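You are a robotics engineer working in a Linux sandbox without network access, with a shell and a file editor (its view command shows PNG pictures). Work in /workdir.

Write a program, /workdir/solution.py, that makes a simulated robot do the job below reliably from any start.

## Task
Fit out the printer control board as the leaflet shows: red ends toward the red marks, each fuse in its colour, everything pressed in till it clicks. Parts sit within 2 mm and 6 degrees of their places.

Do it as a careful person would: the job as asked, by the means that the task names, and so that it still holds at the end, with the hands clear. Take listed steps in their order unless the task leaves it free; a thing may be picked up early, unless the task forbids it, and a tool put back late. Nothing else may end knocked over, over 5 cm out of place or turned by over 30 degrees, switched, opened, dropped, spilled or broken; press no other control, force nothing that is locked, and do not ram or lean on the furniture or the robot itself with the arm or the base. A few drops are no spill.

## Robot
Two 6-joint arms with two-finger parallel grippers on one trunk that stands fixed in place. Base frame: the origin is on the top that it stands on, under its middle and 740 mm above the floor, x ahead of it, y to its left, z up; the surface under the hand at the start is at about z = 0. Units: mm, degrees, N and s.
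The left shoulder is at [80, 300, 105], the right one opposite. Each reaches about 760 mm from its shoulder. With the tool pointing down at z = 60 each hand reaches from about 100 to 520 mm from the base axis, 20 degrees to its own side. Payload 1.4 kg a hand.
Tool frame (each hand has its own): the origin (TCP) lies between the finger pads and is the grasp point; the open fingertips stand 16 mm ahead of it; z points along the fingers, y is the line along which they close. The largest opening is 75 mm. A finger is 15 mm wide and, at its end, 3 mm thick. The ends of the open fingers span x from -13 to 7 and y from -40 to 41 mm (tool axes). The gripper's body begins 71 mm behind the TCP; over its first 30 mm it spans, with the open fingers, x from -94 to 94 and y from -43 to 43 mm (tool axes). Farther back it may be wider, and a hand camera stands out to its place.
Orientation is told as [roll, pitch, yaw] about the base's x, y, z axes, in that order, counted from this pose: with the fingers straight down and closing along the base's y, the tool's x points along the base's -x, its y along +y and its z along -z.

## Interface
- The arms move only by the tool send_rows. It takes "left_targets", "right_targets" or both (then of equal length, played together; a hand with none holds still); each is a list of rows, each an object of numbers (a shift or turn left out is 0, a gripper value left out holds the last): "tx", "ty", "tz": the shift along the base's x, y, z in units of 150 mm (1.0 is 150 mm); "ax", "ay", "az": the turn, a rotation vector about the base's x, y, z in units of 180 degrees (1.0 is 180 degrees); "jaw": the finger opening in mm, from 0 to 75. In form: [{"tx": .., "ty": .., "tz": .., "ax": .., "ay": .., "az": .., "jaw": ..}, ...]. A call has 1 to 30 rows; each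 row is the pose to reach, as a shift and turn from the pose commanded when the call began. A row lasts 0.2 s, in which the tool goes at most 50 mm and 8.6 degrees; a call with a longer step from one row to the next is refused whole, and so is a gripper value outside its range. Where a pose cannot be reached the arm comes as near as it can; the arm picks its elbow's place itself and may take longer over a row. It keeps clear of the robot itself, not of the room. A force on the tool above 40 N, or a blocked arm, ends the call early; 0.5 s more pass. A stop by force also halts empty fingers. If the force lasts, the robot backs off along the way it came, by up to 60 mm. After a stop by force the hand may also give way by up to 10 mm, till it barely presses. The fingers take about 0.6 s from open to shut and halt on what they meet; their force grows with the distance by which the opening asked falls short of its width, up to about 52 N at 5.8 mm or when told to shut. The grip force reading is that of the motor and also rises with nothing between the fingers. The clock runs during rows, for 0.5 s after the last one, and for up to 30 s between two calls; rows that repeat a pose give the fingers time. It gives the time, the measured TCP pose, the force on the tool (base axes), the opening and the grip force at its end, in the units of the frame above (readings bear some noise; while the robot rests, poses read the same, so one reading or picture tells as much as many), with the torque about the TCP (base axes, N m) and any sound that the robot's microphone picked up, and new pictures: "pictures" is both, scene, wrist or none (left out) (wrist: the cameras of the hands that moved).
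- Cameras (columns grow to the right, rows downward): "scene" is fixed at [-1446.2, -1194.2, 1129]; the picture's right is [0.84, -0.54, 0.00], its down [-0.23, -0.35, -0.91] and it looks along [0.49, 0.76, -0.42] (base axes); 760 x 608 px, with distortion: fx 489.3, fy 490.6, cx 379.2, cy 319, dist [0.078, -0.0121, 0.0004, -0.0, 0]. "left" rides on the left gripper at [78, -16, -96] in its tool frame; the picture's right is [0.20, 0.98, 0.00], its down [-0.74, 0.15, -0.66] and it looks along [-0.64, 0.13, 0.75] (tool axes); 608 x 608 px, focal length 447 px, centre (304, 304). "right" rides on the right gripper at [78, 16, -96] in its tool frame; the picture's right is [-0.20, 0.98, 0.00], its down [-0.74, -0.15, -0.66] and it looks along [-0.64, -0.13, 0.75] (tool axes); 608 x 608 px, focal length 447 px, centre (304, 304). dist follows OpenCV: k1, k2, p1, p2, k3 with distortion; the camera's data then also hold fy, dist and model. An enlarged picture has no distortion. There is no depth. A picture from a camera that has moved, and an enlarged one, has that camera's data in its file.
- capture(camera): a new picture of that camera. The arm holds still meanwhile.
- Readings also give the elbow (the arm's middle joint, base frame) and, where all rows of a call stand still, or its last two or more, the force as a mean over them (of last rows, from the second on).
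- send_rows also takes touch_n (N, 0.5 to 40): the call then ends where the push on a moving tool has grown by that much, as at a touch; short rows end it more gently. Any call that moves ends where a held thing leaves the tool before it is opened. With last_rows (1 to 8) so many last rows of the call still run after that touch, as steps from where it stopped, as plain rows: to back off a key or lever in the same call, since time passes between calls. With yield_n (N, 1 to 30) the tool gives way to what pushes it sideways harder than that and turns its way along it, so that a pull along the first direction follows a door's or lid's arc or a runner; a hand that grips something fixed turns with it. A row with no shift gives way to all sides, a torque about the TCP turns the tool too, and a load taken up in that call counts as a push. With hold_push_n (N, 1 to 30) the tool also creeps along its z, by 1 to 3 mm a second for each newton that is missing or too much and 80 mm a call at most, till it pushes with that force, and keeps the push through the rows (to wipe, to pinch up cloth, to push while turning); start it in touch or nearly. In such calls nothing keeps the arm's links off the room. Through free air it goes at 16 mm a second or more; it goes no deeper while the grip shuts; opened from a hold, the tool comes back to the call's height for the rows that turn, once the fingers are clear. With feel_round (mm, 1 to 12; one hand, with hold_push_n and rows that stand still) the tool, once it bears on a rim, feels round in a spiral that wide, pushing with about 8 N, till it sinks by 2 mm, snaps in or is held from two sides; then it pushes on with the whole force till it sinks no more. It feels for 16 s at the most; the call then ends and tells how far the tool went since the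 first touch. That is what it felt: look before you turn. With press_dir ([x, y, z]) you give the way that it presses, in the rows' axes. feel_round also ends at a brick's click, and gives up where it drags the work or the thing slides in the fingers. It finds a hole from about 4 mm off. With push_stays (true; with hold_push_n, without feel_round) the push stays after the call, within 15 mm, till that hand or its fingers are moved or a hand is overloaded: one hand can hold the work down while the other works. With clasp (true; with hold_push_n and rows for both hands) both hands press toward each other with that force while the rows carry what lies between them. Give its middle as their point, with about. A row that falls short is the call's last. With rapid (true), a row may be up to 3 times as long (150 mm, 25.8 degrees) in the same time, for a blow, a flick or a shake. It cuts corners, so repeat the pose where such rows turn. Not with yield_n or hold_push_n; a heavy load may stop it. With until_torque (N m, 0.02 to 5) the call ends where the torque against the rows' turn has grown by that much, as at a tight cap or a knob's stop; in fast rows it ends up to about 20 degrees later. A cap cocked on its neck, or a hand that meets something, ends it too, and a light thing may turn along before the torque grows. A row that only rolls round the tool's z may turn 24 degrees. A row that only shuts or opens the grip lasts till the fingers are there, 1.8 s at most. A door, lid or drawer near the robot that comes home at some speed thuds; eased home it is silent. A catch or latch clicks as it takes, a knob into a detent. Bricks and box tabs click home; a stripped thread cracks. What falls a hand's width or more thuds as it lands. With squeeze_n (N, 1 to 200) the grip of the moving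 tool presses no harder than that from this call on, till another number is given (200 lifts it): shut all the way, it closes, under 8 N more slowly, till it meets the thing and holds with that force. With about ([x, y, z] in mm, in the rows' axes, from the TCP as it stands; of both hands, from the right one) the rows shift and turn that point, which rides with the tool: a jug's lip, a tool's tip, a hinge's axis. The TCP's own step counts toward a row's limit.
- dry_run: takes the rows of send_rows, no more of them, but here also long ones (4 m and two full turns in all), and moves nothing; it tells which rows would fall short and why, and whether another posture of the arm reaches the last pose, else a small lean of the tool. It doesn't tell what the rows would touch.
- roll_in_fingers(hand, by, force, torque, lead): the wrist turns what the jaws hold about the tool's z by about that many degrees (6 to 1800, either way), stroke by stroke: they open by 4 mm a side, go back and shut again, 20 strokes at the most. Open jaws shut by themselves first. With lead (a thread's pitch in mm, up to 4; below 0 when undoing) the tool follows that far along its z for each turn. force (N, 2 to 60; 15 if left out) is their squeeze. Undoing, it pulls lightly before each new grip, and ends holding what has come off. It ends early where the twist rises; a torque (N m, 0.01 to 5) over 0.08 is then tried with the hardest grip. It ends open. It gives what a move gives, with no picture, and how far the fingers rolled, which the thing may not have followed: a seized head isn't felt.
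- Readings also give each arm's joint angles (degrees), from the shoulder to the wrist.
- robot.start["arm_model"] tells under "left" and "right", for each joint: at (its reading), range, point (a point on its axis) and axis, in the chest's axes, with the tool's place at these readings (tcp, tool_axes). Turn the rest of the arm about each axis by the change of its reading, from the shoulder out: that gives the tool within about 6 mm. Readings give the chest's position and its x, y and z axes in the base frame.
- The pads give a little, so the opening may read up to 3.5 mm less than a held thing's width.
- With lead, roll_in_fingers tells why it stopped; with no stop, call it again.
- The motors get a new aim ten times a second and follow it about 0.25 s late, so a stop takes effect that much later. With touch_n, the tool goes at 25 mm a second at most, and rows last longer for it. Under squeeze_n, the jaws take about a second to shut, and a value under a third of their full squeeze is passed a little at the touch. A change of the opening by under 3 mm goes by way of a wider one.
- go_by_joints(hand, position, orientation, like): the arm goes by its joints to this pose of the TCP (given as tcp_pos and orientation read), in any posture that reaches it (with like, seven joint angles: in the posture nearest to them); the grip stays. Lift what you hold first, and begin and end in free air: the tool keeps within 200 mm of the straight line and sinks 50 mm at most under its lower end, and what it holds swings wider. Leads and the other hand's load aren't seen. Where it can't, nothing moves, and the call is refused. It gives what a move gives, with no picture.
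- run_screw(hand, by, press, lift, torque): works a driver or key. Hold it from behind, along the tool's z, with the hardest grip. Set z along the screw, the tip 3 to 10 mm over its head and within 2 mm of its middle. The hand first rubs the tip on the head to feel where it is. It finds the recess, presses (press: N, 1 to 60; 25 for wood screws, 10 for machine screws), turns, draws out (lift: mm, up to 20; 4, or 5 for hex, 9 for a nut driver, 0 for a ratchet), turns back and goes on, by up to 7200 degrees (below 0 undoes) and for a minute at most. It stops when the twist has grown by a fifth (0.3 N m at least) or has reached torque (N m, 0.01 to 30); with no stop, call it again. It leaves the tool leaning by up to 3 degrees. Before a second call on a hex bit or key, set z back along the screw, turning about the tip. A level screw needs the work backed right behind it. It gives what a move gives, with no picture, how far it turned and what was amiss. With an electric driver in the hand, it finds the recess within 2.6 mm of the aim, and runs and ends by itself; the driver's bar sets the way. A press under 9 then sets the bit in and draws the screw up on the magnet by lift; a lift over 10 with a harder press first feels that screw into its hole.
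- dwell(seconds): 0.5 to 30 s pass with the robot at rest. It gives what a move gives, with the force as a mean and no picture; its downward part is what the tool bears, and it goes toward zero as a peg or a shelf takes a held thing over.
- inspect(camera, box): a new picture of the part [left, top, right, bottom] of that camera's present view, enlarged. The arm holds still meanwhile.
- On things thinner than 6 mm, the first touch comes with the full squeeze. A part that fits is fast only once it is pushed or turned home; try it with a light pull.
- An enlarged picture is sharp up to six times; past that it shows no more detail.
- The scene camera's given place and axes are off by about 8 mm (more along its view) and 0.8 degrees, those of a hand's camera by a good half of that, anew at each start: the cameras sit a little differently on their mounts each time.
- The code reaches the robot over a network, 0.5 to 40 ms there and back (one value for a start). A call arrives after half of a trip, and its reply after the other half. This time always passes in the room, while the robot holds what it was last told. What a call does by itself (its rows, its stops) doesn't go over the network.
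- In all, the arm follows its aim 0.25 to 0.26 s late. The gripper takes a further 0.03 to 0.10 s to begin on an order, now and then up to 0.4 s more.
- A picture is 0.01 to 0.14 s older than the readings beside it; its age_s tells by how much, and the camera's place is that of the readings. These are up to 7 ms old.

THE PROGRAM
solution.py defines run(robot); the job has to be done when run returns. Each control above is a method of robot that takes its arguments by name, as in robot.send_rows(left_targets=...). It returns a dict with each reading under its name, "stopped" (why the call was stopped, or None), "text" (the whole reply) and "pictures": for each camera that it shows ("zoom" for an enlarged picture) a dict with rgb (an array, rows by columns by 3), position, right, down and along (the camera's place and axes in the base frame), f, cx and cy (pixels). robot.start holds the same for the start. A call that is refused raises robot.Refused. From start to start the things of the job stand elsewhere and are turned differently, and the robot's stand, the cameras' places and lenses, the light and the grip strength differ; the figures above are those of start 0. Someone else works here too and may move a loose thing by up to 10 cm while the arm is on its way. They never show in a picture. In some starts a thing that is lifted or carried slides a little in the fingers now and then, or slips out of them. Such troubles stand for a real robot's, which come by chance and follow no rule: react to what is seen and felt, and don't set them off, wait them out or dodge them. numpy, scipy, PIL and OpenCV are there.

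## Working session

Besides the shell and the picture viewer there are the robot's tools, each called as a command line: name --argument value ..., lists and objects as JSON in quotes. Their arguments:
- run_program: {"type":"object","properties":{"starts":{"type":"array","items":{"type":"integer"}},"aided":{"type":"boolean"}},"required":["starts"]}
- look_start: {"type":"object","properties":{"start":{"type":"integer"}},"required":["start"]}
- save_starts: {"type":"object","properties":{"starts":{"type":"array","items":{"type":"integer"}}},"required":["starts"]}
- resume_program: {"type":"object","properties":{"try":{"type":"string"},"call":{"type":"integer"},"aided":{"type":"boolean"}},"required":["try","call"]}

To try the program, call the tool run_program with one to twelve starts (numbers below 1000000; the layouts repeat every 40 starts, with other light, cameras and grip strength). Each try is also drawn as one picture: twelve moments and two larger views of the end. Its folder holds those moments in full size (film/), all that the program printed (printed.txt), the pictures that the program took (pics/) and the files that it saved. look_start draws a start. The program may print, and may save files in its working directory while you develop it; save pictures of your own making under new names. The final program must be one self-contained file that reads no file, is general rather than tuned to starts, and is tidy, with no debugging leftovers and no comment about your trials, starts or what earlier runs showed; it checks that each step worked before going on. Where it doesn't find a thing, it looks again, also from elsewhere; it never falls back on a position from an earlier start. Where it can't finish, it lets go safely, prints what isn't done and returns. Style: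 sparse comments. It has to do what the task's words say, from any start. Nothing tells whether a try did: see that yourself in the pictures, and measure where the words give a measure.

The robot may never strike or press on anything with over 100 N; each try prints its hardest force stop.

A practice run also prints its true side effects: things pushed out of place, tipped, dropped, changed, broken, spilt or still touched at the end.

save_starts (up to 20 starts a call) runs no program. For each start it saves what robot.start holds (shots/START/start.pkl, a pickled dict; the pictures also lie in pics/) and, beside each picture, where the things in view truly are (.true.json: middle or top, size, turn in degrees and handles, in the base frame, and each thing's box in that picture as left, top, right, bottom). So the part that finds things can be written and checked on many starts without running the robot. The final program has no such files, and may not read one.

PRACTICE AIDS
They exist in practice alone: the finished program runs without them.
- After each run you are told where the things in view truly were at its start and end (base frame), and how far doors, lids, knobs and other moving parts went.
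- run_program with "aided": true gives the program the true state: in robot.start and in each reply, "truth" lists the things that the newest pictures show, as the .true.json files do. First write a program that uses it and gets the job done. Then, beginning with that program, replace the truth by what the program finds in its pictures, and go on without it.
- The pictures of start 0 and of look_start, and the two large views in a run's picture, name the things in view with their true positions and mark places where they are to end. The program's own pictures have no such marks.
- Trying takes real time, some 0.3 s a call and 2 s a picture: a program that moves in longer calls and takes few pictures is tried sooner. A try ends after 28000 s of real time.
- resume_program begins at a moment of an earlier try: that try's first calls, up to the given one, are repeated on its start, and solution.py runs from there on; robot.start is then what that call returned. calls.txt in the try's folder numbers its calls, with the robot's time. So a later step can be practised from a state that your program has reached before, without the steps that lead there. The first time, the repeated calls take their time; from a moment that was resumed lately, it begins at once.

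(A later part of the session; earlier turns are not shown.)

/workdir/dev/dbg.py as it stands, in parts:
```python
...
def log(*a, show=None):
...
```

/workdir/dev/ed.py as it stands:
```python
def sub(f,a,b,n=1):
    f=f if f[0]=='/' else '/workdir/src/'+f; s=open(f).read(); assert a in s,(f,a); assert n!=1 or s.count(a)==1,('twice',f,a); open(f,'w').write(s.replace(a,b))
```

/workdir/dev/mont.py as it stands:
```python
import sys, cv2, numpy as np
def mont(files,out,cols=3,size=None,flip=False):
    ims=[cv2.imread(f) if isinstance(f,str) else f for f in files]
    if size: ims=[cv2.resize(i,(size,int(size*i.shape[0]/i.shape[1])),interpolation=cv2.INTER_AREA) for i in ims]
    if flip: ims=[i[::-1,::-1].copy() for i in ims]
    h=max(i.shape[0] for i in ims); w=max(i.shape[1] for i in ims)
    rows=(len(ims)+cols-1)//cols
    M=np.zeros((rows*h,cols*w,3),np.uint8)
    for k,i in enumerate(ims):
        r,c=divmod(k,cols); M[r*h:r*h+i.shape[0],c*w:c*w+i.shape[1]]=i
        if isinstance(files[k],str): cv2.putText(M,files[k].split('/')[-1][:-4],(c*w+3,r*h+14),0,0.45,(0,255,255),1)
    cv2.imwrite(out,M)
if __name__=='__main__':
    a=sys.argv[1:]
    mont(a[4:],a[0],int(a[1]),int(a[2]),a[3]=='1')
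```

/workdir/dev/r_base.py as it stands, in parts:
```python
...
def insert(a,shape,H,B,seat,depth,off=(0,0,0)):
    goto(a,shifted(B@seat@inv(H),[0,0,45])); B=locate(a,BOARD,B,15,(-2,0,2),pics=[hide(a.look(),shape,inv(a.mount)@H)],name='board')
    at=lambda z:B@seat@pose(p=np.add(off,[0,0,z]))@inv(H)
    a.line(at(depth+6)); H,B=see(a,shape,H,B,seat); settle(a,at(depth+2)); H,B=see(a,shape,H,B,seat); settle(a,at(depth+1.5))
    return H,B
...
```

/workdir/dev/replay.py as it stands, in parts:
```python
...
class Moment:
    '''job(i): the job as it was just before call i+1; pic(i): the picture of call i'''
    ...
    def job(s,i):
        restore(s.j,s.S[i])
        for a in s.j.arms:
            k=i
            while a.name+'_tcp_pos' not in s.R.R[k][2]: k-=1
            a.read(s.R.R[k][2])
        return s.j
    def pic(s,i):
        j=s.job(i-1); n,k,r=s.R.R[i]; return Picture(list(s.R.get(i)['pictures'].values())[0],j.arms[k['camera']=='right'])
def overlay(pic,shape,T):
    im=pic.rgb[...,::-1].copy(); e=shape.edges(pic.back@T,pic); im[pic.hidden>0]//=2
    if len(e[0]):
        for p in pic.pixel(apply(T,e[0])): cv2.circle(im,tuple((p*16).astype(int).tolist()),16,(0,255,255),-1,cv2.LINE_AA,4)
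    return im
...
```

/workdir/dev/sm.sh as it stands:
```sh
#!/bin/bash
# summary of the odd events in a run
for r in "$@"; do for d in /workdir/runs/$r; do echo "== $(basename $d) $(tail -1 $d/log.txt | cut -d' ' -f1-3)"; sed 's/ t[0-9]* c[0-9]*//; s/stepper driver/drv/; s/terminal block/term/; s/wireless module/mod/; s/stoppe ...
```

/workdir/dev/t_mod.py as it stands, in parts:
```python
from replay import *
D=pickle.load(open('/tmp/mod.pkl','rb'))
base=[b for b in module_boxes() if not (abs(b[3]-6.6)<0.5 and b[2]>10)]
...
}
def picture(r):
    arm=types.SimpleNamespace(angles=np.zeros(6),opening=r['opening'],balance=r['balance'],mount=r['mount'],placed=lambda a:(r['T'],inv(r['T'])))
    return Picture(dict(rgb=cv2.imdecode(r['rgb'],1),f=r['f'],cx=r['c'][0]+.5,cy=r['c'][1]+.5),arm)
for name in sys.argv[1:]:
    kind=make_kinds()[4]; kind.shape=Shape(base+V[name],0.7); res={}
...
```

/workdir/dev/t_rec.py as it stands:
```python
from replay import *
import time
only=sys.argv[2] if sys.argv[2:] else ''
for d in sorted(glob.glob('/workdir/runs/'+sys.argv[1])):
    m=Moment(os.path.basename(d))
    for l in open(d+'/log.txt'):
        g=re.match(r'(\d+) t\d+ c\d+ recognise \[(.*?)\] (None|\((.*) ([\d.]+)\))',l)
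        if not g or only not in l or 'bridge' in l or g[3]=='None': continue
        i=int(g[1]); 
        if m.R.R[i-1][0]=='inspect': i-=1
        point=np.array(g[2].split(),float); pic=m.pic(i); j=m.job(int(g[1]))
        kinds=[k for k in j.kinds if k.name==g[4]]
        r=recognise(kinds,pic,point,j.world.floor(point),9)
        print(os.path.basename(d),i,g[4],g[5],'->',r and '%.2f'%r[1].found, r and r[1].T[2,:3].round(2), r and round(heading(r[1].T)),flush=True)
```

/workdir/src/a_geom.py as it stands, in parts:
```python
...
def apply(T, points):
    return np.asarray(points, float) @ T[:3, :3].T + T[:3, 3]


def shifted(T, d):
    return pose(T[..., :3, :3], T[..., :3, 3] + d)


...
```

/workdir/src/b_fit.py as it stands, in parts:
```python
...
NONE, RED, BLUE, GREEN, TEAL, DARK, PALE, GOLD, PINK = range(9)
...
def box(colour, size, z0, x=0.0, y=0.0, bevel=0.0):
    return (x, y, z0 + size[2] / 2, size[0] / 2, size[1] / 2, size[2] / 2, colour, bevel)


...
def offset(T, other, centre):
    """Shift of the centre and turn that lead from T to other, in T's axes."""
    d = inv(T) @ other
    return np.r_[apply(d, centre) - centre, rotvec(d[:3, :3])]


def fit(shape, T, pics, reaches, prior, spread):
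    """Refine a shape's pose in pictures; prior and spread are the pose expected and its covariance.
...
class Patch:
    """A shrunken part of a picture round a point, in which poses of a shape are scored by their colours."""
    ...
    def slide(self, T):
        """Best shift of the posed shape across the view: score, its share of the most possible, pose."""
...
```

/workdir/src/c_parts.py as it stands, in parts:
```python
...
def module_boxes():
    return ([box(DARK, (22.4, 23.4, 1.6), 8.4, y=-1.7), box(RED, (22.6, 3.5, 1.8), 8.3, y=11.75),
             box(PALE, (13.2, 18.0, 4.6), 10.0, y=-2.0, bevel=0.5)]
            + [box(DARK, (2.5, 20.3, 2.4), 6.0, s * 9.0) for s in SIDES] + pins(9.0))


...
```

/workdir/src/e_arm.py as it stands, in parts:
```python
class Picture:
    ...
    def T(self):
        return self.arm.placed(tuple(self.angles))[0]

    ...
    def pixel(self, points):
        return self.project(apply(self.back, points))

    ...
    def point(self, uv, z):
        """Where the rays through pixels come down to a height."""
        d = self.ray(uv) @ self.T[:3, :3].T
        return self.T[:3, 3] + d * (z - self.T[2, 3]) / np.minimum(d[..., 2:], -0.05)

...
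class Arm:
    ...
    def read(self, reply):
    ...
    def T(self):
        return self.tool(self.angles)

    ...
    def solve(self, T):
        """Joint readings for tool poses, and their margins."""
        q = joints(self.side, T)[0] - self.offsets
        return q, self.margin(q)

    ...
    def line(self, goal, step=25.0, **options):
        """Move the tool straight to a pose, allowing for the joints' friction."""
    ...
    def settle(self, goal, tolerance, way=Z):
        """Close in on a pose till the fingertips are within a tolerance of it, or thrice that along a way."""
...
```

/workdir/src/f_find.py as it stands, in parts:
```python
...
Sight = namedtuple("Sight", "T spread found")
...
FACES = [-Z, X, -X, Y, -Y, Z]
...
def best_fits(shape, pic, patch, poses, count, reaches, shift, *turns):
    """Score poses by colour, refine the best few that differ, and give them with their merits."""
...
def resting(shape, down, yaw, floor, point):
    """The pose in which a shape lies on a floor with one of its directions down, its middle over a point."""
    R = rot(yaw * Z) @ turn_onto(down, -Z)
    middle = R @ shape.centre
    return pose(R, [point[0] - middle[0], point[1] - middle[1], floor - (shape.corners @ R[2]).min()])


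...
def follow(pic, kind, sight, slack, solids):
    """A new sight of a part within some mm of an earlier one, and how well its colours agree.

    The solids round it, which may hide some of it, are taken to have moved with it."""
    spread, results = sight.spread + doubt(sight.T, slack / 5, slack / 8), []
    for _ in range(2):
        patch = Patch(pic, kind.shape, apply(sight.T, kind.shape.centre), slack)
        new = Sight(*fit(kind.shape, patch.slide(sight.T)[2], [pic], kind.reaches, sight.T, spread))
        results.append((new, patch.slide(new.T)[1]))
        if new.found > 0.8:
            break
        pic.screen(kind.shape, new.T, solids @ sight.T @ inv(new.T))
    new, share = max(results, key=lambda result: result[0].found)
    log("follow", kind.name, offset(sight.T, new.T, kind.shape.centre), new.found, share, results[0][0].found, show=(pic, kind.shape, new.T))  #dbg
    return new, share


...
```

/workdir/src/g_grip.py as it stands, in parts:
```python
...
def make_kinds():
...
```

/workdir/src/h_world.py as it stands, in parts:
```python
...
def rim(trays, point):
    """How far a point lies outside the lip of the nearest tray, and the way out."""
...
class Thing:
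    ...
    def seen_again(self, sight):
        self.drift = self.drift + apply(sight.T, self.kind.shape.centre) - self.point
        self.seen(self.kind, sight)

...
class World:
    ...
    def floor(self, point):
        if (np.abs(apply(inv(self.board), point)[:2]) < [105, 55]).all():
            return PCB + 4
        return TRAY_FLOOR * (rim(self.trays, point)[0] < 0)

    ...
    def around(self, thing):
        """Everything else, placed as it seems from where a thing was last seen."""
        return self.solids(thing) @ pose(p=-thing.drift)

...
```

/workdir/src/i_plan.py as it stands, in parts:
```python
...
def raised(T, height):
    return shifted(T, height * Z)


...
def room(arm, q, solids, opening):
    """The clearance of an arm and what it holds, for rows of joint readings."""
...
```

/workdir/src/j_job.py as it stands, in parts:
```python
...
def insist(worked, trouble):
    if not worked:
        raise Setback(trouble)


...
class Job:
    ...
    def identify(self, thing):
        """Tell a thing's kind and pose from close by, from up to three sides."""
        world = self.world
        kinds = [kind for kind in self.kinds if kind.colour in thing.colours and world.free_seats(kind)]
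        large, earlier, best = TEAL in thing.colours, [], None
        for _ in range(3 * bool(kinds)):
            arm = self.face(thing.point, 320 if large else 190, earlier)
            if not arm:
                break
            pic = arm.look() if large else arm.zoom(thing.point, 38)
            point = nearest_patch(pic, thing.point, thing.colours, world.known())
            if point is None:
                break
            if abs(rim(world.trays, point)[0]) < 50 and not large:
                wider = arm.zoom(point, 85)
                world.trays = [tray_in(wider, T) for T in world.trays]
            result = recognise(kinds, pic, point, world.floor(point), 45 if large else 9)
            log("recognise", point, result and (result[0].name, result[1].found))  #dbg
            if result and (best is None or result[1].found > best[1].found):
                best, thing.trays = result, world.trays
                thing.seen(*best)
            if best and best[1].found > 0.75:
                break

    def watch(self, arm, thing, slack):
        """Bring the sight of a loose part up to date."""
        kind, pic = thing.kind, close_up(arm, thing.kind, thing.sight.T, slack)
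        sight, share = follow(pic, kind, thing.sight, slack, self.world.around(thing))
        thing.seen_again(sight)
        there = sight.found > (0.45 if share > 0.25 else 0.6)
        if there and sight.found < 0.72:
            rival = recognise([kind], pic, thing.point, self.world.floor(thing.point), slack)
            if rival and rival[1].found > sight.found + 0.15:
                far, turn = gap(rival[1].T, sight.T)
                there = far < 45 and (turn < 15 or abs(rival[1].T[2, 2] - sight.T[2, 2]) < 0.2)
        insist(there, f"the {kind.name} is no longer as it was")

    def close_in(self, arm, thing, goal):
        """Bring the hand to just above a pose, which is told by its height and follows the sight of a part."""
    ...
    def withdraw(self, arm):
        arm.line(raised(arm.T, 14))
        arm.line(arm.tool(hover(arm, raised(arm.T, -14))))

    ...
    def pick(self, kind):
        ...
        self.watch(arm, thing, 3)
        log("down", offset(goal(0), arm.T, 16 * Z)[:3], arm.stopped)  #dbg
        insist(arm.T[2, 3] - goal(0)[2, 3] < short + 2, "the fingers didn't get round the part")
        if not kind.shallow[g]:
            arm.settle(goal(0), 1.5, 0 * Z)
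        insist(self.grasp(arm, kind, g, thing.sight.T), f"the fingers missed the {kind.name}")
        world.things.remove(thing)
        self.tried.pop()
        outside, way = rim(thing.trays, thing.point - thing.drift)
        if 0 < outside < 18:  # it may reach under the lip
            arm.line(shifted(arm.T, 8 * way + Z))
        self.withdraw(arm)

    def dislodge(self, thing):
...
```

```bash
cd /workdir && sleep 30; cat /tmp/a.txt; cat > /tmp/v.py <<'EOF'
import sys; sys.path.insert(0,'/workdir/dev')
from replay import *
a=pickle.load(open('/tmp/modres_old.pkl','rb')); b=pickle.load(open('/tmp/modres_dark2.pkl','rb'))
c=make_kinds()[4].shape.centre
H=[]
for k in b:
    if b[k][0]=='hold':
        o=offset(a[k][3],b[k][3],np.zeros(3)); H.append(o)
        if np.abs(o[:3]).max()>1 or b[k][1]<0.6: print(k,'%.2f %.2f'%(a[k][1],b[k][1]),o)
    elif b[k][2]>3.5 or b[k][1]<0.68: print(k,b[k][0],'%.2f %.2f'%(a[k][1],b[k][1]),'%.1f %.1f'%(a[k][2],b[k][2]))
print(np.mean(H,0),np.std(H,0))
EOF
OMP_NUM_THREADS=1 python /tmp/v.py
```

```text
old rec 99 found [0.55 0.68 0.74 0.78] tilt [ 1.91  2.4   7.55 10.91]
old fol 133 found [0.3  0.71 0.82 0.9 ] tilt [ 1.54  3.7  10.23 10.93]
old hold 132 found [0.52 0.68 0.84 0.9 ] tilt [0. 0. 0. 0.]
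none rec 99 found [0.65 0.79 0.85 0.88] tilt [1.51 2.   2.96 8.15]
none fol 133 found [0.65 0.78 0.83 0.87] tilt [1.21 1.71 2.48 6.02]
none hold 132 found [0.58 0.75 0.85 0.91] tilt [0. 0. 0. 0.]
('041_start121', 458) fol 0.92 0.80 0.8 3.8
('041_start126', 539) 0.43 0.52 [ 0.3  -0.01 -0.33  0.16 -0.52  0.07]
('041_start127', 500) 0.68 0.79 [-0.75  0.11 -1.24 -1.12  1.5   0.32]
('041_start127', 504) 0.71 0.77 [-0.95  0.09 -1.51 -1.62  1.71  0.35]
('041_start137', 164) rec 0.82 0.93 7.5 7.5
('041_start137', 545) fol 0.76 0.89 7.0 7.6
('041_start137', 547) fol 0.86 0.86 7.2 7.3
('041_start137', 549) fol 0.92 0.85 7.2 7.3
('042_start140', 104) rec 0.64 0.00 10.9 90.0
('042_start142', 100) rec 0.64 0.00 10.9 90.0
('042_start145', 420) fol 0.74 0.85 4.1 4.0
('042_start149', 106) rec 0.46 0.70 5.1 4.2
('042_start149', 466) 0.51 0.55 [ 0.13 -0.04  0.16  0.08  0.15  0.01]
('043_start162', 702) 0.43 0.54 [ 0.12  0.04 -0.13  0.07  0.27  0.03]
('043_start168', 547) fol 0.67 0.70 2.2 3.9
('043_start174', 540) 0.44 0.56 [-0.    0.01 -0.06  0.12  0.44 -0.02]
('043_start174', 547) 0.28 0.26 [-0.02  0.01  0.03  0.08  0.13 -0.04]
('043_start194', 511) fol 0.24 0.33 13.5 9.0
('043_start194', 520) rec 0.74 0.00 2.2 90.0
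('043_start194', 529) fol 0.96 0.47 0.5 6.7
('043_start194', 550) fol 0.22 0.23 18.6 19.9
('043_start196', 159) rec 0.83 0.90 4.4 3.6
('043_start196', 162) rec 0.70 0.78 4.1 4.2
('043_start196', 681) rec 0.61 0.58 2.4 2.2
('043_start196', 867) fol 0.77 0.88 0.8 4.3
('043_start196', 883) 0.54 0.59 [ 0.1   0.   -0.18  0.17 -0.22  0.04]
('043_start198', 526) 0.49 0.59 [-0.2  -0.04  0.24  0.08  0.26  0.08]
('043_start199', 525) fol 0.38 0.35 10.2 6.1
[-0.02  0.01 -0.09  0.01  0.05  0.  ] [0.22 0.13 0.29 0.46 0.44 0.09]
```

```bash
cd /workdir && cat > /tmp/e3.py <<'EOF'
import sys; sys.path.insert(0,'/workdir/dev')
from ed import sub
sub('c_parts.py','''             box(PALE, (13.2, 18.0, 4.6), 10.0, y=-2.0, bevel=0.5)]
''','''             box(DARK, (13.2, 18.0, 3.9), 10.0, y=-2.0, bevel=0.3),  # the can's sides mirror the dark board
             box(PALE, (13.2, 18.0, 0.7), 13.9, y=-2.0, bevel=0.3)]
''')
EOF
python /tmp/e3.py; cat > /tmp/v.py <<'EOF'
import sys; sys.path.insert(0,'/workdir/dev')
from replay import *
src=open('/workdir/dev/t_mod.py').read(); exec(src[src.index('def picture'):src.index('for name in sys')])
D={(r['run'][-3:],r['i']):r for r in pickle.load(open('/tmp/mod.pkl','rb'))}
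kind=make_kinds()[4]; print(len(kind.grips)); fs=[]
b=pickle.load(open('/tmp/modres_dark2.pkl','rb'))
for k in (('140',104),('142',100),('194',520),('196',681)):
    r=D[k]; pic=picture(r); point=r['point']; shape=kind.shape; uv=pic.pixel(point); poses=[]
    for down in FACES:
        height = apply(resting(shape, down, 0, 0, point), shape.centre)[2]
        poses += [resting(shape, down, yaw, r['floor'], pic.point(uv, height+r['floor'])) for yaw in range(0, 360, 15)]
    patch = Patch(pic, shape, point, 9)
    res=best_fits(shape, pic, patch, poses, 4, kind.reaches, (9, 9, 2.5), 15,(1,1,15))
    for m,share,s in res: print(k,'%.1f %.2f %.2f'%(m,share,s.found),s.T[2,:3])
    s=max(res,key=lambda r:r[0])[2]
    f=f'/tmp/q{k[0]}_{k[1]}.jpg'; cv2.imwrite(f,overlay(pic,shape,s.T)); fs.append(f)
for i in (511,529,550):
    r=D['194',i]; f=f'/tmp/q194_{i}.jpg'; cv2.imwrite(f,overlay(picture(r),kind.shape,b['043_start194',i][3])); fs.append(f)
os.system('python dev/mont.py /tmp/m.jpg 4 380 0 '+' '.join(fs))
EOF
OMP_NUM_THREADS=1 python /tmp/v.py;  N=40 W=170 dev/sm.sh '043_start1[6-8]*' '043_start19[148]'
```

```text
234
('140', 104) 87.6 0.63 0.42 [-0.01 -0.05  1.  ]
('140', 104) 0.0 -0.04 0.11 [-0.04  0.04  1.  ]
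('140', 104) 1.9 0.10 0.09 [ 0.03 -1.    0.03]
('140', 104) 8.8 0.24 0.12 [-1.   -0.02  0.05]
('142', 100) 1.8 0.15 0.06 [ 0.02 -1.    0.06]
('142', 100) 5.3 0.20 0.09 [-1.   -0.02  0.06]
('142', 100) 2.6 0.05 0.14 [ 0.    1.   -0.05]
('142', 100) 0.0 -0.09 0.17 [-0.01  1.   -0.01]
('194', 520) 102.3 0.74 0.42 [-0.02 -0.05  1.  ]
('194', 520) 1.7 0.03 0.11 [ 0.03 -0.03 -1.  ]
('194', 520) 0.8 0.04 0.06 [-0.05 -0.11 -0.99]
('194', 520) 0.0 -0.03 0.10 [-0.05  0.16  0.99]
('196', 681) 94.6 0.47 0.58 [-0.01  0.04  1.  ]
('196', 681) 57.6 0.50 0.27 [-0.05 -0.03 -1.  ]
('196', 681) 0.9 0.01 0.30 [-0.14  0.94  0.32]
('196', 681) 10.9 0.32 0.08 [-0.03 -0.04 -1.  ]
== 043_start160 473 t616 c85
== 043_start162 740 t1023 c129
281 SETBACK the drv is no longer as it was 
360 ! () r:the held thing left the tool; the commanded pose is now the measured one
363 SETBACK the blue fuse has slipped out 
384 SETBACK the fingers missed the blue fuse 
394 DRAG blue fuse [302.6 31.2 45.9] left [ 0. 0. -1.] 0.00 [ -4.2 -23.6 0. ]
405 dragged [ -5.4 -21.4 -0.4] 0.00 [-0.8 2.3 4.1]
419 SETBACK the blue fuse is no longer as it was 
437 SETBACK the fingers missed the blue fuse 
460 DRAG blue fuse [299.3 14.4 46.1] left [ 0. 0. -1.] 0.00 [ 4.2 -23.6 0. ]
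470 dragged [ 2.5 -25. -1.1] 0.00 [-0.7 2.1 5. ]
508 SETBACK the other hand didn't get the blue fuse 
553 DRAG red fuse [ 386.5 -137.7 8.5] right [ 0. 0. -1.] 0.00 [ -4.2 -23.6 0. ]
563 dragged [ -3. -22.9 -0.4] 0.20 [-0.1 0.5 3.6]
== 043_start168 597 t807 c116
261 ! (heard: thud) l:the held thing left the tool; the commanded pose is now the measured one
261 SETBACK the arm was stopped on its way (l:the held thing left the tool; the commanded pose is now the measured one None)
408 ! () r:it sank and bears again, or is held from two sides; the commanded pose is now the measured one
== 043_start169 557 t766 c113
355 SETBACK the red fuse is no longer as it was 
== 043_start174 590 t815 c126
352 DRAG blue fuse [ 210.3 -132.7 2.3] left [ 0. 0. -1.] 0.00 [ 4.2 23.6 0. ]
364 dragged [ 5. 23.5 1. ] 0.20 [ 1. -3.6 3.3]
540 SETBACK the seat is out of reach with this grip 
== 043_start183 542 t746 c100
260 DRAG blue fuse [ 422.2 -128.8 8.6] right [ 0. 0. -1.] 0.00 [-24. 0. 0.]
271 dragged [-22.4 0.7 2.7] 0.00 [2.9 1.2 3.5]
== 043_start186 535 t723 c94
319 DRAG red fuse [342.7 -84.5 2.3] left [ 0. 0. -1.] 0.00 [-12. 20.8 0. ]
328 dragged [-12. 21. 0.8] 0.00 [ 1.8 -0.7 3.2]
== 043_start191 566 t761 c107
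318 SETBACK there was no way on with the part in the hand 
323 SETBACK the blue fuse is no longer as it was 
== 043_start194 620 t900 c113
187 DRAG drv [594.3 349.6 11.2] left [ 0.5 -0.5 -0.7] 32.74 [-8.7 49.2 0. ]
197 dragged [-7.4 50.8 -0.1] 32.50 [-4. -1.4 -0.5]
511 SETBACK the mod is no longer as it was 
== 043_start198 565 t783 c118
308 SETBACK the fingers missed the blue fuse 
414 SETBACK the seat is out of reach with this grip 
427 SETBACK the other hand didn't get the red fuse 
```

View /tmp/m.jpg

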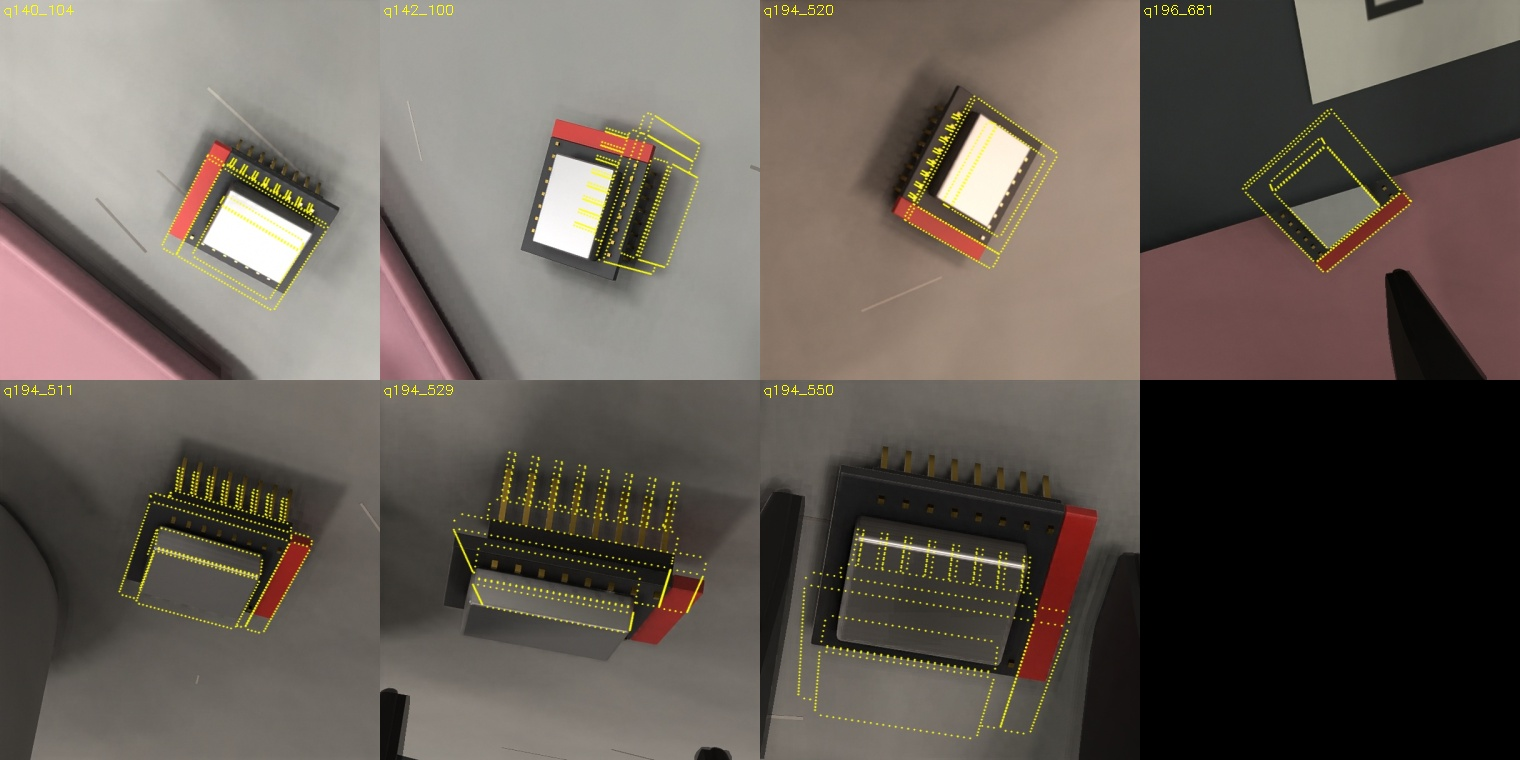

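```bash
cd /workdir && cat > /tmp/e4.py <<'EOF'
import sys; sys.path.insert(0,'/workdir/dev')
from ed import sub
sub('j_job.py','world.floor(point), 45 if large else 9)','world.floor(point), 45 if large else 13)')
sub('f_find.py','''        new = Sight(*fit(kind.shape, patch.slide(sight.T)[2], [pic], kind.reaches, sight.T, spread))
''','''        starts = patch.slide(sight.T)[2], sight.T
        new = max((Sight(*fit(kind.shape, T, [pic], kind.reaches, sight.T, spread)) for T in starts), key=lambda s: s.found)
''')
EOF
python /tmp/e4.py; sed -i 's/j.world.floor(point),9)/j.world.floor(point),13)/' dev/t_rec.py
(OMP_NUM_THREADS=1 python dev/t_rec.py '042*' > /tmp/rec_a.txt 2>&1 &) ; OMP_NUM_THREADS=1 python dev/t_rec.py '043*' > /tmp/rec_b.txt 2>&1; sleep 5; cat /tmp/rec_a.txt /tmp/rec_b.txt | awk '{for(i=1;i<=NF;i++) if($i=="->"){ if ($(i+1)=="None" || $(i+1)<$(i-1)-0.04 || $(i+1)>$(i-1)+0.15 && $3!="wireless") print}}'; wc -l /tmp/rec_?.txt
```

```text
042_start140 101 red fuse 0.91 -> 0.86 [-1.   -0.03  0.09] -55
043_start162 457 blue fuse 0.47 -> 0.68 [ 0.2  -0.04  0.98] 2
043_start174 85 blue fuse 0.55 -> 0.47 [-0.71 -0.01  0.7 ] -78
  156 /tmp/rec_a.txt
  230 /tmp/rec_b.txt
  386 total
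```

```bash
cd /workdir && sleep 60; wc -l /tmp/rec_?.txt; pgrep -f t_rec; cat /tmp/rec_a.txt /tmp/rec_b.txt | awk '{for(i=1;i<=NF;i++) if($i=="->"){ if ($(i+1)=="None" || $(i+1)<$(i-1)-0.04 || $(i+1)<0.7) print}}'; cat src/i_plan.py
```

```text
  156 /tmp/rec_a.txt
  230 /tmp/rec_b.txt
  386 total
042_start140 101 red fuse 0.91 -> 0.86 [-1.   -0.03  0.09] -55
042_start142 85 stepper driver 0.66 -> 0.66 [0.   0.53 0.85] 144
042_start148 94 red fuse 0.55 -> 0.56 [-0.04 -0.98 -0.19] -7
042_start153 94 red fuse 0.50 -> 0.49 [-0.01 -0.96 -0.27] 130
043_start160 83 stepper driver 0.50 -> 0.49 [-0.05  0.58  0.81] 89
043_start160 107 terminal block 0.68 -> 0.68 [ 0.01 -0.01  1.  ] -32
043_start162 451 blue fuse 0.50 -> 0.57 [-0.05 -0.47  0.88] -161
043_start162 457 blue fuse 0.47 -> 0.68 [ 0.2  -0.04  0.98] 2
043_start174 85 blue fuse 0.55 -> 0.47 [-0.71 -0.01  0.7 ] -78
043_start191 79 stepper driver 0.60 -> 0.60 [ 1.   -0.01 -0.01] 42
043_start196 124 blue fuse 0.57 -> 0.58 [0.03 0.08 1.  ] -86
043_start196 487 terminal block 0.65 -> 0.66 [-1.   -0.   -0.02] 123
043_start196 681 wireless module 0.61 -> 0.58 [-0.01  0.04  1.  ] 20
043_start196 704 red fuse 0.69 -> 0.69 [-0.59  0.7   0.39] 131
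043_start198 112 blue fuse 0.69 -> 0.69 [-1.    0.01 -0.01] -140
043_start199 87 stepper driver 0.59 -> 0.57 [-0.02  0.5   0.87] 94


# ---------------------------------------------------------------- planning

RANDOM = np.random.default_rng(0)
PARK = np.array([-35.0, -25, 100, 80, 90, 0])
LEANS = np.array([rot(lean * rot(way * Z) @ X) @ rot(yaw * Z) @ DOWN for lean in (0, 14, 28, 42)
                  for way in range(0, 360, 45 if lean else 360) for yaw in range(0, 360, 15)])


def raised(T, height):
    return shifted(T, height * Z)


def eased(arm, T):
    """The pose, leant toward or away from the arm's base as little as it takes to be in reach."""
    axis = np.cross(unit(T[:3, 3] - arm.base), Z)
    options = np.array([turned(T, rot(axis * lean), T[:3, 3]) for lean in sorted(range(-30, 50, 2), key=abs)])
    return options[np.minimum(arm.solve(options)[1], 2).argmax()]


def body(arm, q):
    """The solids of an arm at some joint readings."""
    T, places = links(arm.side, q + arm.offsets)
    solids = hand_solids(T, arm.opening, arm.opening)
    for a, b in zip(places, places[1:]):
        solids.append(block((-45, -45, -45), (45, 45, np.linalg.norm(b - a) + 45)) @ inv(pose(turn_onto(Z, b - a), a)))
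    return solids


def room(arm, q, solids, opening):
    """The clearance of an arm and what it holds, for rows of joint readings."""
    T, places = links(arm.side, q + arm.offsets)
    load = np.zeros((0, 5))
    if arm.held:
        shape = arm.held.kind.shape
        grid = itertools.product(*(np.linspace(a, b, int((b - a) / 25) + 2) for a, b in zip(shape.low, shape.high)))
        load = np.array([[*apply(arm.held.T, p), 0, 0] for p in grid])
    return clearance(np.hstack([hand_spheres(T, opening, load), link_spheres(places)]), solids)


def detours(arm, q):
    """Postures by way of which an arm may leave another one, or come to it."""
    T = arm.tool(q)
    back = T @ pose(p=-70 * Z)
    options = [arm.solve(eased(arm, P)) for P in (raised(T, 50), raised(T, 110), back, raised(back, 80))]
    return [np.r_[np.clip(q[0], -60, 25), PARK[1:5], q[5]]] + [k for k, margin in options if margin > 0]


def find_way(arm, start, goal, solids, opening):
    """The stops on a way by the joints to a goal, and how much clearance it lacks."""
    ends = np.array([start, goal])
    tips, free, least = arm.tool(ends)[:, :3, 3], room(arm, ends, solids, opening), min(*arm.margin(ends), 0)

    def lack(a, b):
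        q = np.linspace(a, b, int(np.abs(b - a).max() / 3) + 2)
        away = np.linalg.norm(arm.tool(q)[:, None, :3, 3] - tips, axis=2)
        wanted = np.minimum((free + 0.15 * away).min(1), 20) - 1.5
        return max((wanted - room(arm, q, solids, opening)).max(), 2 * (least - arm.margin(q).min()), 0)

    spare = np.repeat(ends, 60, 0) + RANDOM.normal(0, 25, (120, 6))
    spare = spare[(arm.margin(spare) > 5) & (room(arm, spare, solids, opening) > 35)]
    knots = np.vstack([ends] + [detours(arm, q) for q in ends] + [RANDOM.permutation(spare)[:16]])
    cost, lacks = 30 + np.abs(knots[:, None] - knots).max(2), {}
    cost[:, len(knots) - len(spare[:16]):] += 150
    while True:
        before, way = dijkstra(cost, indices=0, return_predecessors=True)[1], [1]
        while way[0]:
            way.insert(0, before[way[0]])
        legs = list(zip(way, way[1:]))
        if all(leg in lacks for leg in legs):
            return knots[way[1:]], max(map(lacks.get, legs))
        for i, j in set(legs) - set(lacks):
            lacks[i, j] = lack(knots[i], knots[j])
            cost[i, j] += 100 * lacks[i, j]


def viewpoints(arm, point, distance, solids, spare=20):
    """Joint readings from which the camera has a clear view of a point, and the ways in which it then looks."""
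    T = pose(LEANS, point - LEANS @ apply(arm.mount, distance * unit(np.array([0, -0.28, 1]))))
    q, margin = arm.solve(T)
    eyes = (T @ arm.mount)[:, :3, 3]
    ok = (margin > 5) & (q[:, 1] > -50) & (q[:, 2] < 145) & (eyes[:, 2] - point[2] > 0.7 * distance)
    q, eyes = q[ok], eyes[ok]
    line = point + np.linspace(30 / distance, 1, 12)[:, None] * (eyes - point)[:, None]
    screens = np.array(solids)[distances(point, solids)[:, 0] > 0]
    ok = (room(arm, q, solids, 75) > spare) & (clearance(np.dstack([line, np.full(line.shape[:2], 6)]), screens) > 0)
    return q[ok], unit(point - eyes[ok])


def strain(arm, T, opening, stroke, solids, slack=0.0, pinch=False):
    """The cost of tool poses that are entered by a stroke from above; infinite if out of reach or blocked.

    The tips may stop short by a slack. For a pinch, nothing may lie between the fingers either."""
    cost = np.full(len(T), np.inf)
    k = np.flatnonzero((T[:, 2, 2] < -0.6) & (np.abs(T[:, 2, 1]) < 0.65))
    q, margin = arm.solve(T[k])
    margin = np.minimum(margin, arm.solve(raised(T[k], stroke))[1])
    ok = margin > 1.5
    k, q, margin = k[ok], q[ok], margin[ok]
    hand = hand_spheres(raised(T, np.reshape(slack, (-1, 1)))[k], opening[k], BETWEEN[:None if pinch else 0])
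    spheres = np.hstack([hand, link_spheres(links(arm.side, q)[1])])
    free = clearance(spheres, solids, 5)
    cramped = 5 * ramp(clearance(spheres[:, spheres[0, :, 3] > 10] if len(k) else spheres, TRUNK, 24), 24, 10)
    cramped += 3 * ramp(q[:, 2], 138, 152) + ramp(margin, 10, 1.5) + ramp(free, 2.5, 0)
    cost[k] = np.where(free > 0, cramped + 3 * T[k, 2, 1] ** 2, np.inf)
    return cost


def screened(arm, T, point, solids):
    """For tool poses, the cost of having a point hidden from the camera."""
    far = np.arange(8, 110, 4)
    line = point + unit((T @ arm.mount)[:, None, :3, 3] - point) * far[:, None]
    spheres = np.dstack([line, np.broadcast_to(5 * ramp(far, 25, 45), line.shape[:2])])
    return sum(2.5 * (clearance(part, solids, 1) < 0) for part in (spheres[:, far < 30], spheres[:, far > 30]))


def picking(arms, kind, T, solids):
    """The cost of taking a part up, by arm and grip."""
    tools, point = T @ kind.grips, apply(T, kind.shape.centre)
    return np.array([strain(arm, tools, kind.gapes, 14, solids, 2.5 * kind.shallow, not kind.large)
                     + kind.costs + screened(arm, tools, point, solids) for arm in arms])


def dragging(arms, thing, solids):
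    """How to drag a part to where it can be gripped: arm, tool pose, opening and shift; or None.

    A flat part is dragged under the shut fingertips, any other one between them at whatever angle."""
    kind, point = thing.kind, thing.point
    corners = apply(thing.sight.T, kind.shape.corners).reshape(-1, 3)
    low, high = corners[:, 2].min(), corners[:, 2].max()
    if high - low < 9:
        tip = apply(thing.sight.T, [0, 0, 11.5]) + 2 * Z
        opening, dislike = np.zeros(len(LEANS)), 8 * (1 + LEANS[:, 2, 2])
    else:
        tip = point + (high - 9 - point[2]) * Z
        body = corners[corners[:, 2] > tip[2] - 5]
        opening = 2 * np.abs((body - tip) @ LEANS[:, :, 1].T).max(0) + 8
        dislike = 20 * LEANS[:, 2, 1] ** 2 + opening / 8
    T = pose(LEANS, tip - 16 * LEANS[:, :, 2])
    start = np.array([strain(arm, T, opening, 14, solids, 2, True) + dislike + screened(arm, T, point, solids) for arm in arms])
    outline, options = np.c_[corners[:, :2], np.full(len(corners), low + 5)], []
    for shift in (rot(way * Z) @ X * far for way in range(0, 360, 20) for far in (24, 50)):
        swept = np.vstack([outline + unit(shift) * far for far in np.arange(12, np.linalg.norm(shift) + 5, 4)])
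        if distances(swept, solids).min() > 0:
            whole, part = (picking(arms, kind, shifted(thing.sight.T, shift * s), solids).min() for s in (1, 0.6))
            cost = whole + min(part, 8) / 2 + np.linalg.norm(shift) / 40
            for a, arm in enumerate(arms):
                k = np.argsort(start[a])[:30]
                total = cost + start[a, k] + strain(arm, shifted(T[k], shift), opening[k], 14, solids, 2)
                options.append((total.min(), arm, T[k[total.argmin()]], opening[k[total.argmin()]], shift))
    best = min(options, key=lambda option: option[0], default=[np.inf])
    return best[1:] if np.isfinite(best[0]) else None


def free_spots(world, solids):
    """Clear places on the mat or in a tray, those between the arms first."""
    points = np.array([[x, y, world.floor(np.array([x, y, 0.0]))] for x in range(140, 460, 20) for y in range(-340, 341, 20)])
    points = points[points[:, 2] < PCB]
    ring = np.array([[r * np.cos(a), r * np.sin(a), 4] for r in (8, 19, 30) for a in np.radians(range(0, 360, 30))])
    flat = distances(points[:, None] + ring, solids).min(0).reshape(len(points), -1).min(1) > 2
    points = points[flat]
    merit = np.minimum(distances(points + 45 * Z, solids).min(0), 45) - 0.05 * np.hypot(points[:, 0] - 280, points[:, 1])
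    spots = []
    for point in points[np.argsort(-merit)]:
        if len(spots) < 12 and all(np.linalg.norm(point - other) > 75 for other in spots):
            spots.append(point)
    return spots


class Routes:
    """For each arm and grip of a part, the cost of getting it seated and the next step on that way.

    The steps are to seat it, to pass it to the other hand, or to put it down for a new grip. A part
    that is in the hand adds its true grip, last in the row; the steps that failed with it cost more."""

    def __init__(self, world, arms, kind, solids, held=None, failed=()):
        self.world, self.arms, self.kind, self.solids, self.held, self.failed = world, arms, kind, solids, held, failed
        rows = [*range(len(kind.grips)), *([held.grip] if held else [])]
        self.grips, self.widths, self.gapes = kind.grips[rows], kind.widths[rows], kind.gapes[rows]
        self.costs, self.shallow = kind.costs[rows], kind.shallow[rows]
        if held:
            self.grips[-1] = inv(held.T)
        self.value = np.full((2, len(self.grips)), np.inf)
        self.steps = np.empty(self.value.shape, object)
        unsteady = 12 * self.shallow + 6 * (self.grips[:, 2, 2] > -0.77)
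        for seat in (seat @ turn for seat in world.free_seats(kind) for turn in kind.turns):
            tools, point = world.board @ seat @ self.grips, (world.board @ seat)[:3, 3]
            cost = [strain(arm, tools, self.gapes - 3, kind.depth + 5, solids)
                    + 8 * ramp(unit((tools @ arm.mount)[:, :3, 3] - point)[:, 2], 0.6, 0.3) for arm in arms]
            self.offer("seat", cost + self.costs + unsteady, lambda a, g: seat)

    def offer(self, step, cost, target):
        cost[:, -1] += self.failed.count(step) * (3 + RANDOM.random())
        for a, g in zip(*np.nonzero(cost < self.value)):
            self.value[a, g], self.steps[a, g] = cost[a, g], (step, target(a, g))

    @cached_property
    def stations(self):
        """Poses in which the part could be put down, and the cost of each arm and grip there."""
        kind, places, costs = self.kind, [], []
        for spot in free_spots(self.world, self.solids):
            T = np.array([resting(kind.shape, down, yaw, spot[2], spot) for down in kind.rests for yaw in range(0, 360, 30)])
            if kind.large:
                line = np.c_[np.linspace(-90, 90, 10), np.zeros(10), np.full(10, 32)]
                T = T[clearance(np.array([np.c_[apply(P, line), np.full(10, 30)] for P in T]), self.solids) > 0]
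            tools, n = (T[:, None] @ self.grips).reshape(-1, 4, 4), len(T)
            cost = [strain(arm, tools, np.tile(self.gapes, n), 14, self.solids, 2.5 * np.tile(self.shallow, n))
                    for arm in self.arms]
            places += list(T)
            costs.append(np.reshape(cost, (2, n, len(self.grips))))
        return places, costs

    def by_table(self):
        places, costs = self.stations
        if places:
            costs = np.concatenate(costs, 1) + (np.array(places)[:, 2, 2] < 0.9)[:, None]
            again = (costs + (self.costs + self.value)[:, None])[..., :len(self.kind.grips)].min((0, 2))
            total = costs + again[:, None] + 4
            total += self.failed.count("put") * RANDOM.random(len(places))[:, None]
            self.offer("put", total.min(1), lambda a, g: places[total[a, :, g].argmin()])

    def by_hand(self):
        passes = self.kind.passes
        if self.held:
            passes = np.vstack([passes, self.kind.passing(self.grips[-1], self.widths[-1])])
        total = passes * (1 + self.failed.count("pass")) + self.value[::-1, None, :passes.shape[1]] + 5
        total += self.failed.count("pass") * RANDOM.random(passes.shape[1])
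        self.offer("pass", total.min(2), lambda a, g: total[a, g].argmin())

    def best(self, start):
        """The index of the cheapest whole way, given the costs of starting by arm and grip; or None."""
        for widen, enough in ((self.by_table, 4.5), (self.by_hand, 6.5), (self.by_table, 10), (self.by_hand, 12)):
            if (start + self.value).min() < enough:
                break
            widen()
        total = start + self.value
        return np.unravel_index(total.argmin(), total.shape) if np.isfinite(total.min()) else None


def lodging(world, arm, solids):
    """A pose in which the part in a hand can be let go, however it then falls; or None."""
    shape, options = arm.held.kind.shape, []
    for spot in free_spots(world, solids):
        T = pose(LEANS, spot) @ arm.held.T
        T = shifted(T, (spot - T[:, :3, :3] @ shape.centre - T[:, :3, 3]) * [1, 1, 0])
        T = raised(T, spot[2] - (shape.corners.reshape(-1, 3) @ T[:, 2, :3].T + T[:, 2, 3]).min(0)[:, None])
        tools = T @ inv(arm.held.T)
        cost = strain(arm, tools, np.full(len(T), arm.opening + 9), 14, solids, 3) - 3 * np.abs(T[:, 2, :3]).max(1)
        k = np.argsort(cost)[:40]
        cost = cost[k] + 9 * (room(arm, arm.solve(raised(tools[k], 3))[0], solids, arm.opening) < 0)
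        options.append((cost.min(), T[k[cost.argmin()]]))
    cost, T = min(options, key=lambda option: option[0], default=(np.inf, None))
    return T if np.isfinite(cost) else None


def meeting(world, giver, given, taker, taken, solids):
    """A pose of a part in the air at which two arms can both hold it by their grips; or None."""
    F = pose(Rotation.random(40000, RANDOM).as_matrix(), RANDOM.uniform([200, -200, 80], [420, 200, 240], (40000, 3)))
    F = F[((F @ given)[:, 2, 2] < 0.3) & ((F @ taken)[:, 2, 2] < 0.3)]
    hands, back = ((giver, given), (taker, taken)), pose(p=-50 * Z)
    margin = np.min([arm.solve(F @ grip @ step)[1] for arm, grip in hands for step in (np.eye(4), back)], 0)
    over = (np.abs(apply(inv(world.board), F[:, :3, 3])[:, :2]) < [125, 75]).all(1)
    merit = np.minimum(margin, 25) - 0.1 * F[:, 2, 3] - 8 * over
    options = []
    for k in [k for k in np.argsort(-merit) if margin[k] > 4][:400]:
        pair = [(arm, arm.solve(np.array([F[k] @ grip, F[k] @ grip @ back]))[0]) for arm, grip in hands]
        a, b = (link_spheres(links(arm.side, q[:1])[1])[0, :, :3] for arm, q in pair)
        if np.linalg.norm(a[:, None] - b, axis=2).min() > 150 and min(room(arm, q, solids, 35).min() for arm, q in pair) > 25:
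            ways = [find_way(arm, PARK, q[1], solids + body(other, p[0]), 35) for (arm, q), (other, p) in (pair, pair[::-1])]
            options.append((max(lack for _, lack in ways), k))
            if options[-1][0] < 1 or len(options) > 20:
                break
    lack, k = min(options, default=(np.inf, 0))
    log("meeting", len(options), lack, F[k, :3, 3])  #dbg
    return F[k] if lack < 12 else None
```

```bash
cd /workdir && cat > /tmp/e5.py <<'EOF'
import sys; sys.path.insert(0,'/workdir/dev')
from ed import sub
sub('j_job.py','''        outside, way = rim(thing.trays, thing.point - thing.drift)
        if 0 < outside < 18:  # it may reach under the lip
            arm.line(shifted(arm.T, 8 * way + Z))
        self.withdraw(arm)
''','''        if not kind.large:
            self.draw_out(arm, thing)
        self.withdraw(arm)

    def draw_out(self, arm, thing):
        """Slide a part that lies beside a tray well clear of the lip, which it could hook when lifted."""
        outside, way = rim(thing.trays, thing.point - thing.drift)
        spare = outside - ((thing.point - apply(thing.sight.T, thing.kind.shape.corners)) @ way).max()
        if outside > 0 and spare < 10:
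            goals = np.array([shifted(arm.T, (wanted - spare) * way + Z) for wanted in (16, 13, 10)])
            free = room(arm, arm.solve(raised(goals, 4))[0], self.world.around(thing), arm.opening) > 0
            insist(arm.settle(goals[free.argmax() if free.any() else -1], 1.5), "the part is stuck beside a tray")
            log("drawn out", outside, spare, free, offset(goals[0], arm.T, 16 * Z)[:3])  #dbg
''')
sub('j_job.py','''                there = far < 45 and (turn < 15 or abs(rival[1].T[2, 2] - sight.T[2, 2]) < 0.2)
''','''                there = far < 45 and (turn < 15 or abs(rival[1].T[2, 2] - sight.T[2, 2]) < 0.2)
                if turn < 15 and there:
                    thing.seen_again(rival[1])
''')
EOF
python /tmp/e5.py; grep -h " tray \[" runs/04[123]*/log.txt | awk '{print $NF}' | sort -n | awk '{a[NR]=$1} END{print NR, a[int(NR*.05)],a[int(NR*.1)],a[int(NR*.25)],a[int(NR*.5)]}'; cat > /tmp/v.py <<'EOF'
import sys; sys.path.insert(0,'/workdir/dev')
from replay import *
for d in sorted(glob.glob('/workdir/runs/04[123]*')):
    m=Moment(os.path.basename(d)); last=None
    for l in open(d+'/log.txt'):
        g=re.match(r'(\d+) t\d+ c\d+ PICK (.*?) \[(.*?)\]',l)
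        if not g: continue
        j=m.job(int(g[1])); p=np.array(g[3].split(),float)
        t=min(j.world.things,key=lambda t:np.linalg.norm(t.point-p))
        outside,way=rim(t.trays,t.point)
        if not np.isfinite(outside): print(os.path.basename(d),g[1],'no trays',g[2]); continue
        spare=outside-((t.point-apply(t.sight.T,t.kind.shape.corners))@way).max()
        if -8<outside and spare<14 and not t.kind.large: print(os.path.basename(d),g[1],g[2],t.point.round(),'%.1f %.1f'%(outside,spare),t.sight.T[2,:3])
EOF
OMP_NUM_THREADS=1 python /tmp/v.py | awk '/no trays/{n++;next}{print}END{print n}'
```

```text
262 0.21 0.54 0.74 0.85
041_start121 377 terminal block [344.  15.  12.] 23.3 11.2 [-0.01 -0.01  1.  ]
041_start127 295 blue fuse [ 340. -319.    2.] 10.2 0.3 [-1.    0.03  0.04]
041_start137 543 wireless module [ 303. -585.   15.] -4.6 -18.5 [0.13 0.02 0.99]
042_start141 205 stepper driver [180. 427.   8.] 8.4 -3.3 [ 1.    0.   -0.02]
042_start142 273 blue fuse [ 213. -170.    2.] 22.0 10.6 [-0.99  0.03  0.1 ]
042_start149 170 stepper driver [221. 357.  11.] 13.8 3.2 [0.01 0.01 1.  ]
042_start150 192 stepper driver [225. 516.  11.] 22.1 10.5 [0.01 0.   1.  ]
042_start157 196 stepper driver [212. 430.  12.] 13.6 0.3 [ 0.11 -0.08  0.99]
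042_start157 310 red fuse [ 281. -382.    8.] 6.7 -0.7 [-0.55  0.03  0.83]
043_start160 146 stepper driver [410. 174.  11.] 15.4 2.7 [0.   0.01 1.  ]
043_start168 274 stepper driver [400. 103.   7.] 16.4 3.6 [ 0.98  0.01 -0.21]
043_start169 236 stepper driver [237. 298.   8.] 6.9 -4.2 [ 1.  0. -0.]
043_start169 419 terminal block [ 235. -189.   12.] 22.0 11.4 [0.01 0.01 1.  ]
043_start174 140 stepper driver [404. 152.  11.] 9.6 -0.9 [-0.01 -0.    1.  ]
043_start174 166 stepper driver [284. 457.   8.] 6.8 -4.7 [ 1.   -0.01 -0.02]
043_start174 269 stepper driver [423. 201.   7.] 13.9 2.3 [-0.98 -0.01 -0.21]
043_start191 228 stepper driver [393. 528.   8.] 5.5 -5.8 [ 1.   -0.01  0.  ]
043_start191 500 wireless module [ 490. -121.    7.] 24.6 7.9 [0. 0. 1.]
043_start196 284 stepper driver [412. 500.   8.] 9.4 -2.9 [ 1.   -0.01 -0.  ]
043_start196 773 terminal block [ 212. -203.   12.] 12.3 2.0 [0.01 0.02 1.  ]
043_start198 207 stepper driver [415. 203.  11.] 15.1 2.4 [ 0.01 -0.01  1.  ]
043_start198 237 stepper driver [269. 206.   8.] 7.5 -3.8 [ 1.    0.   -0.04]
55
```

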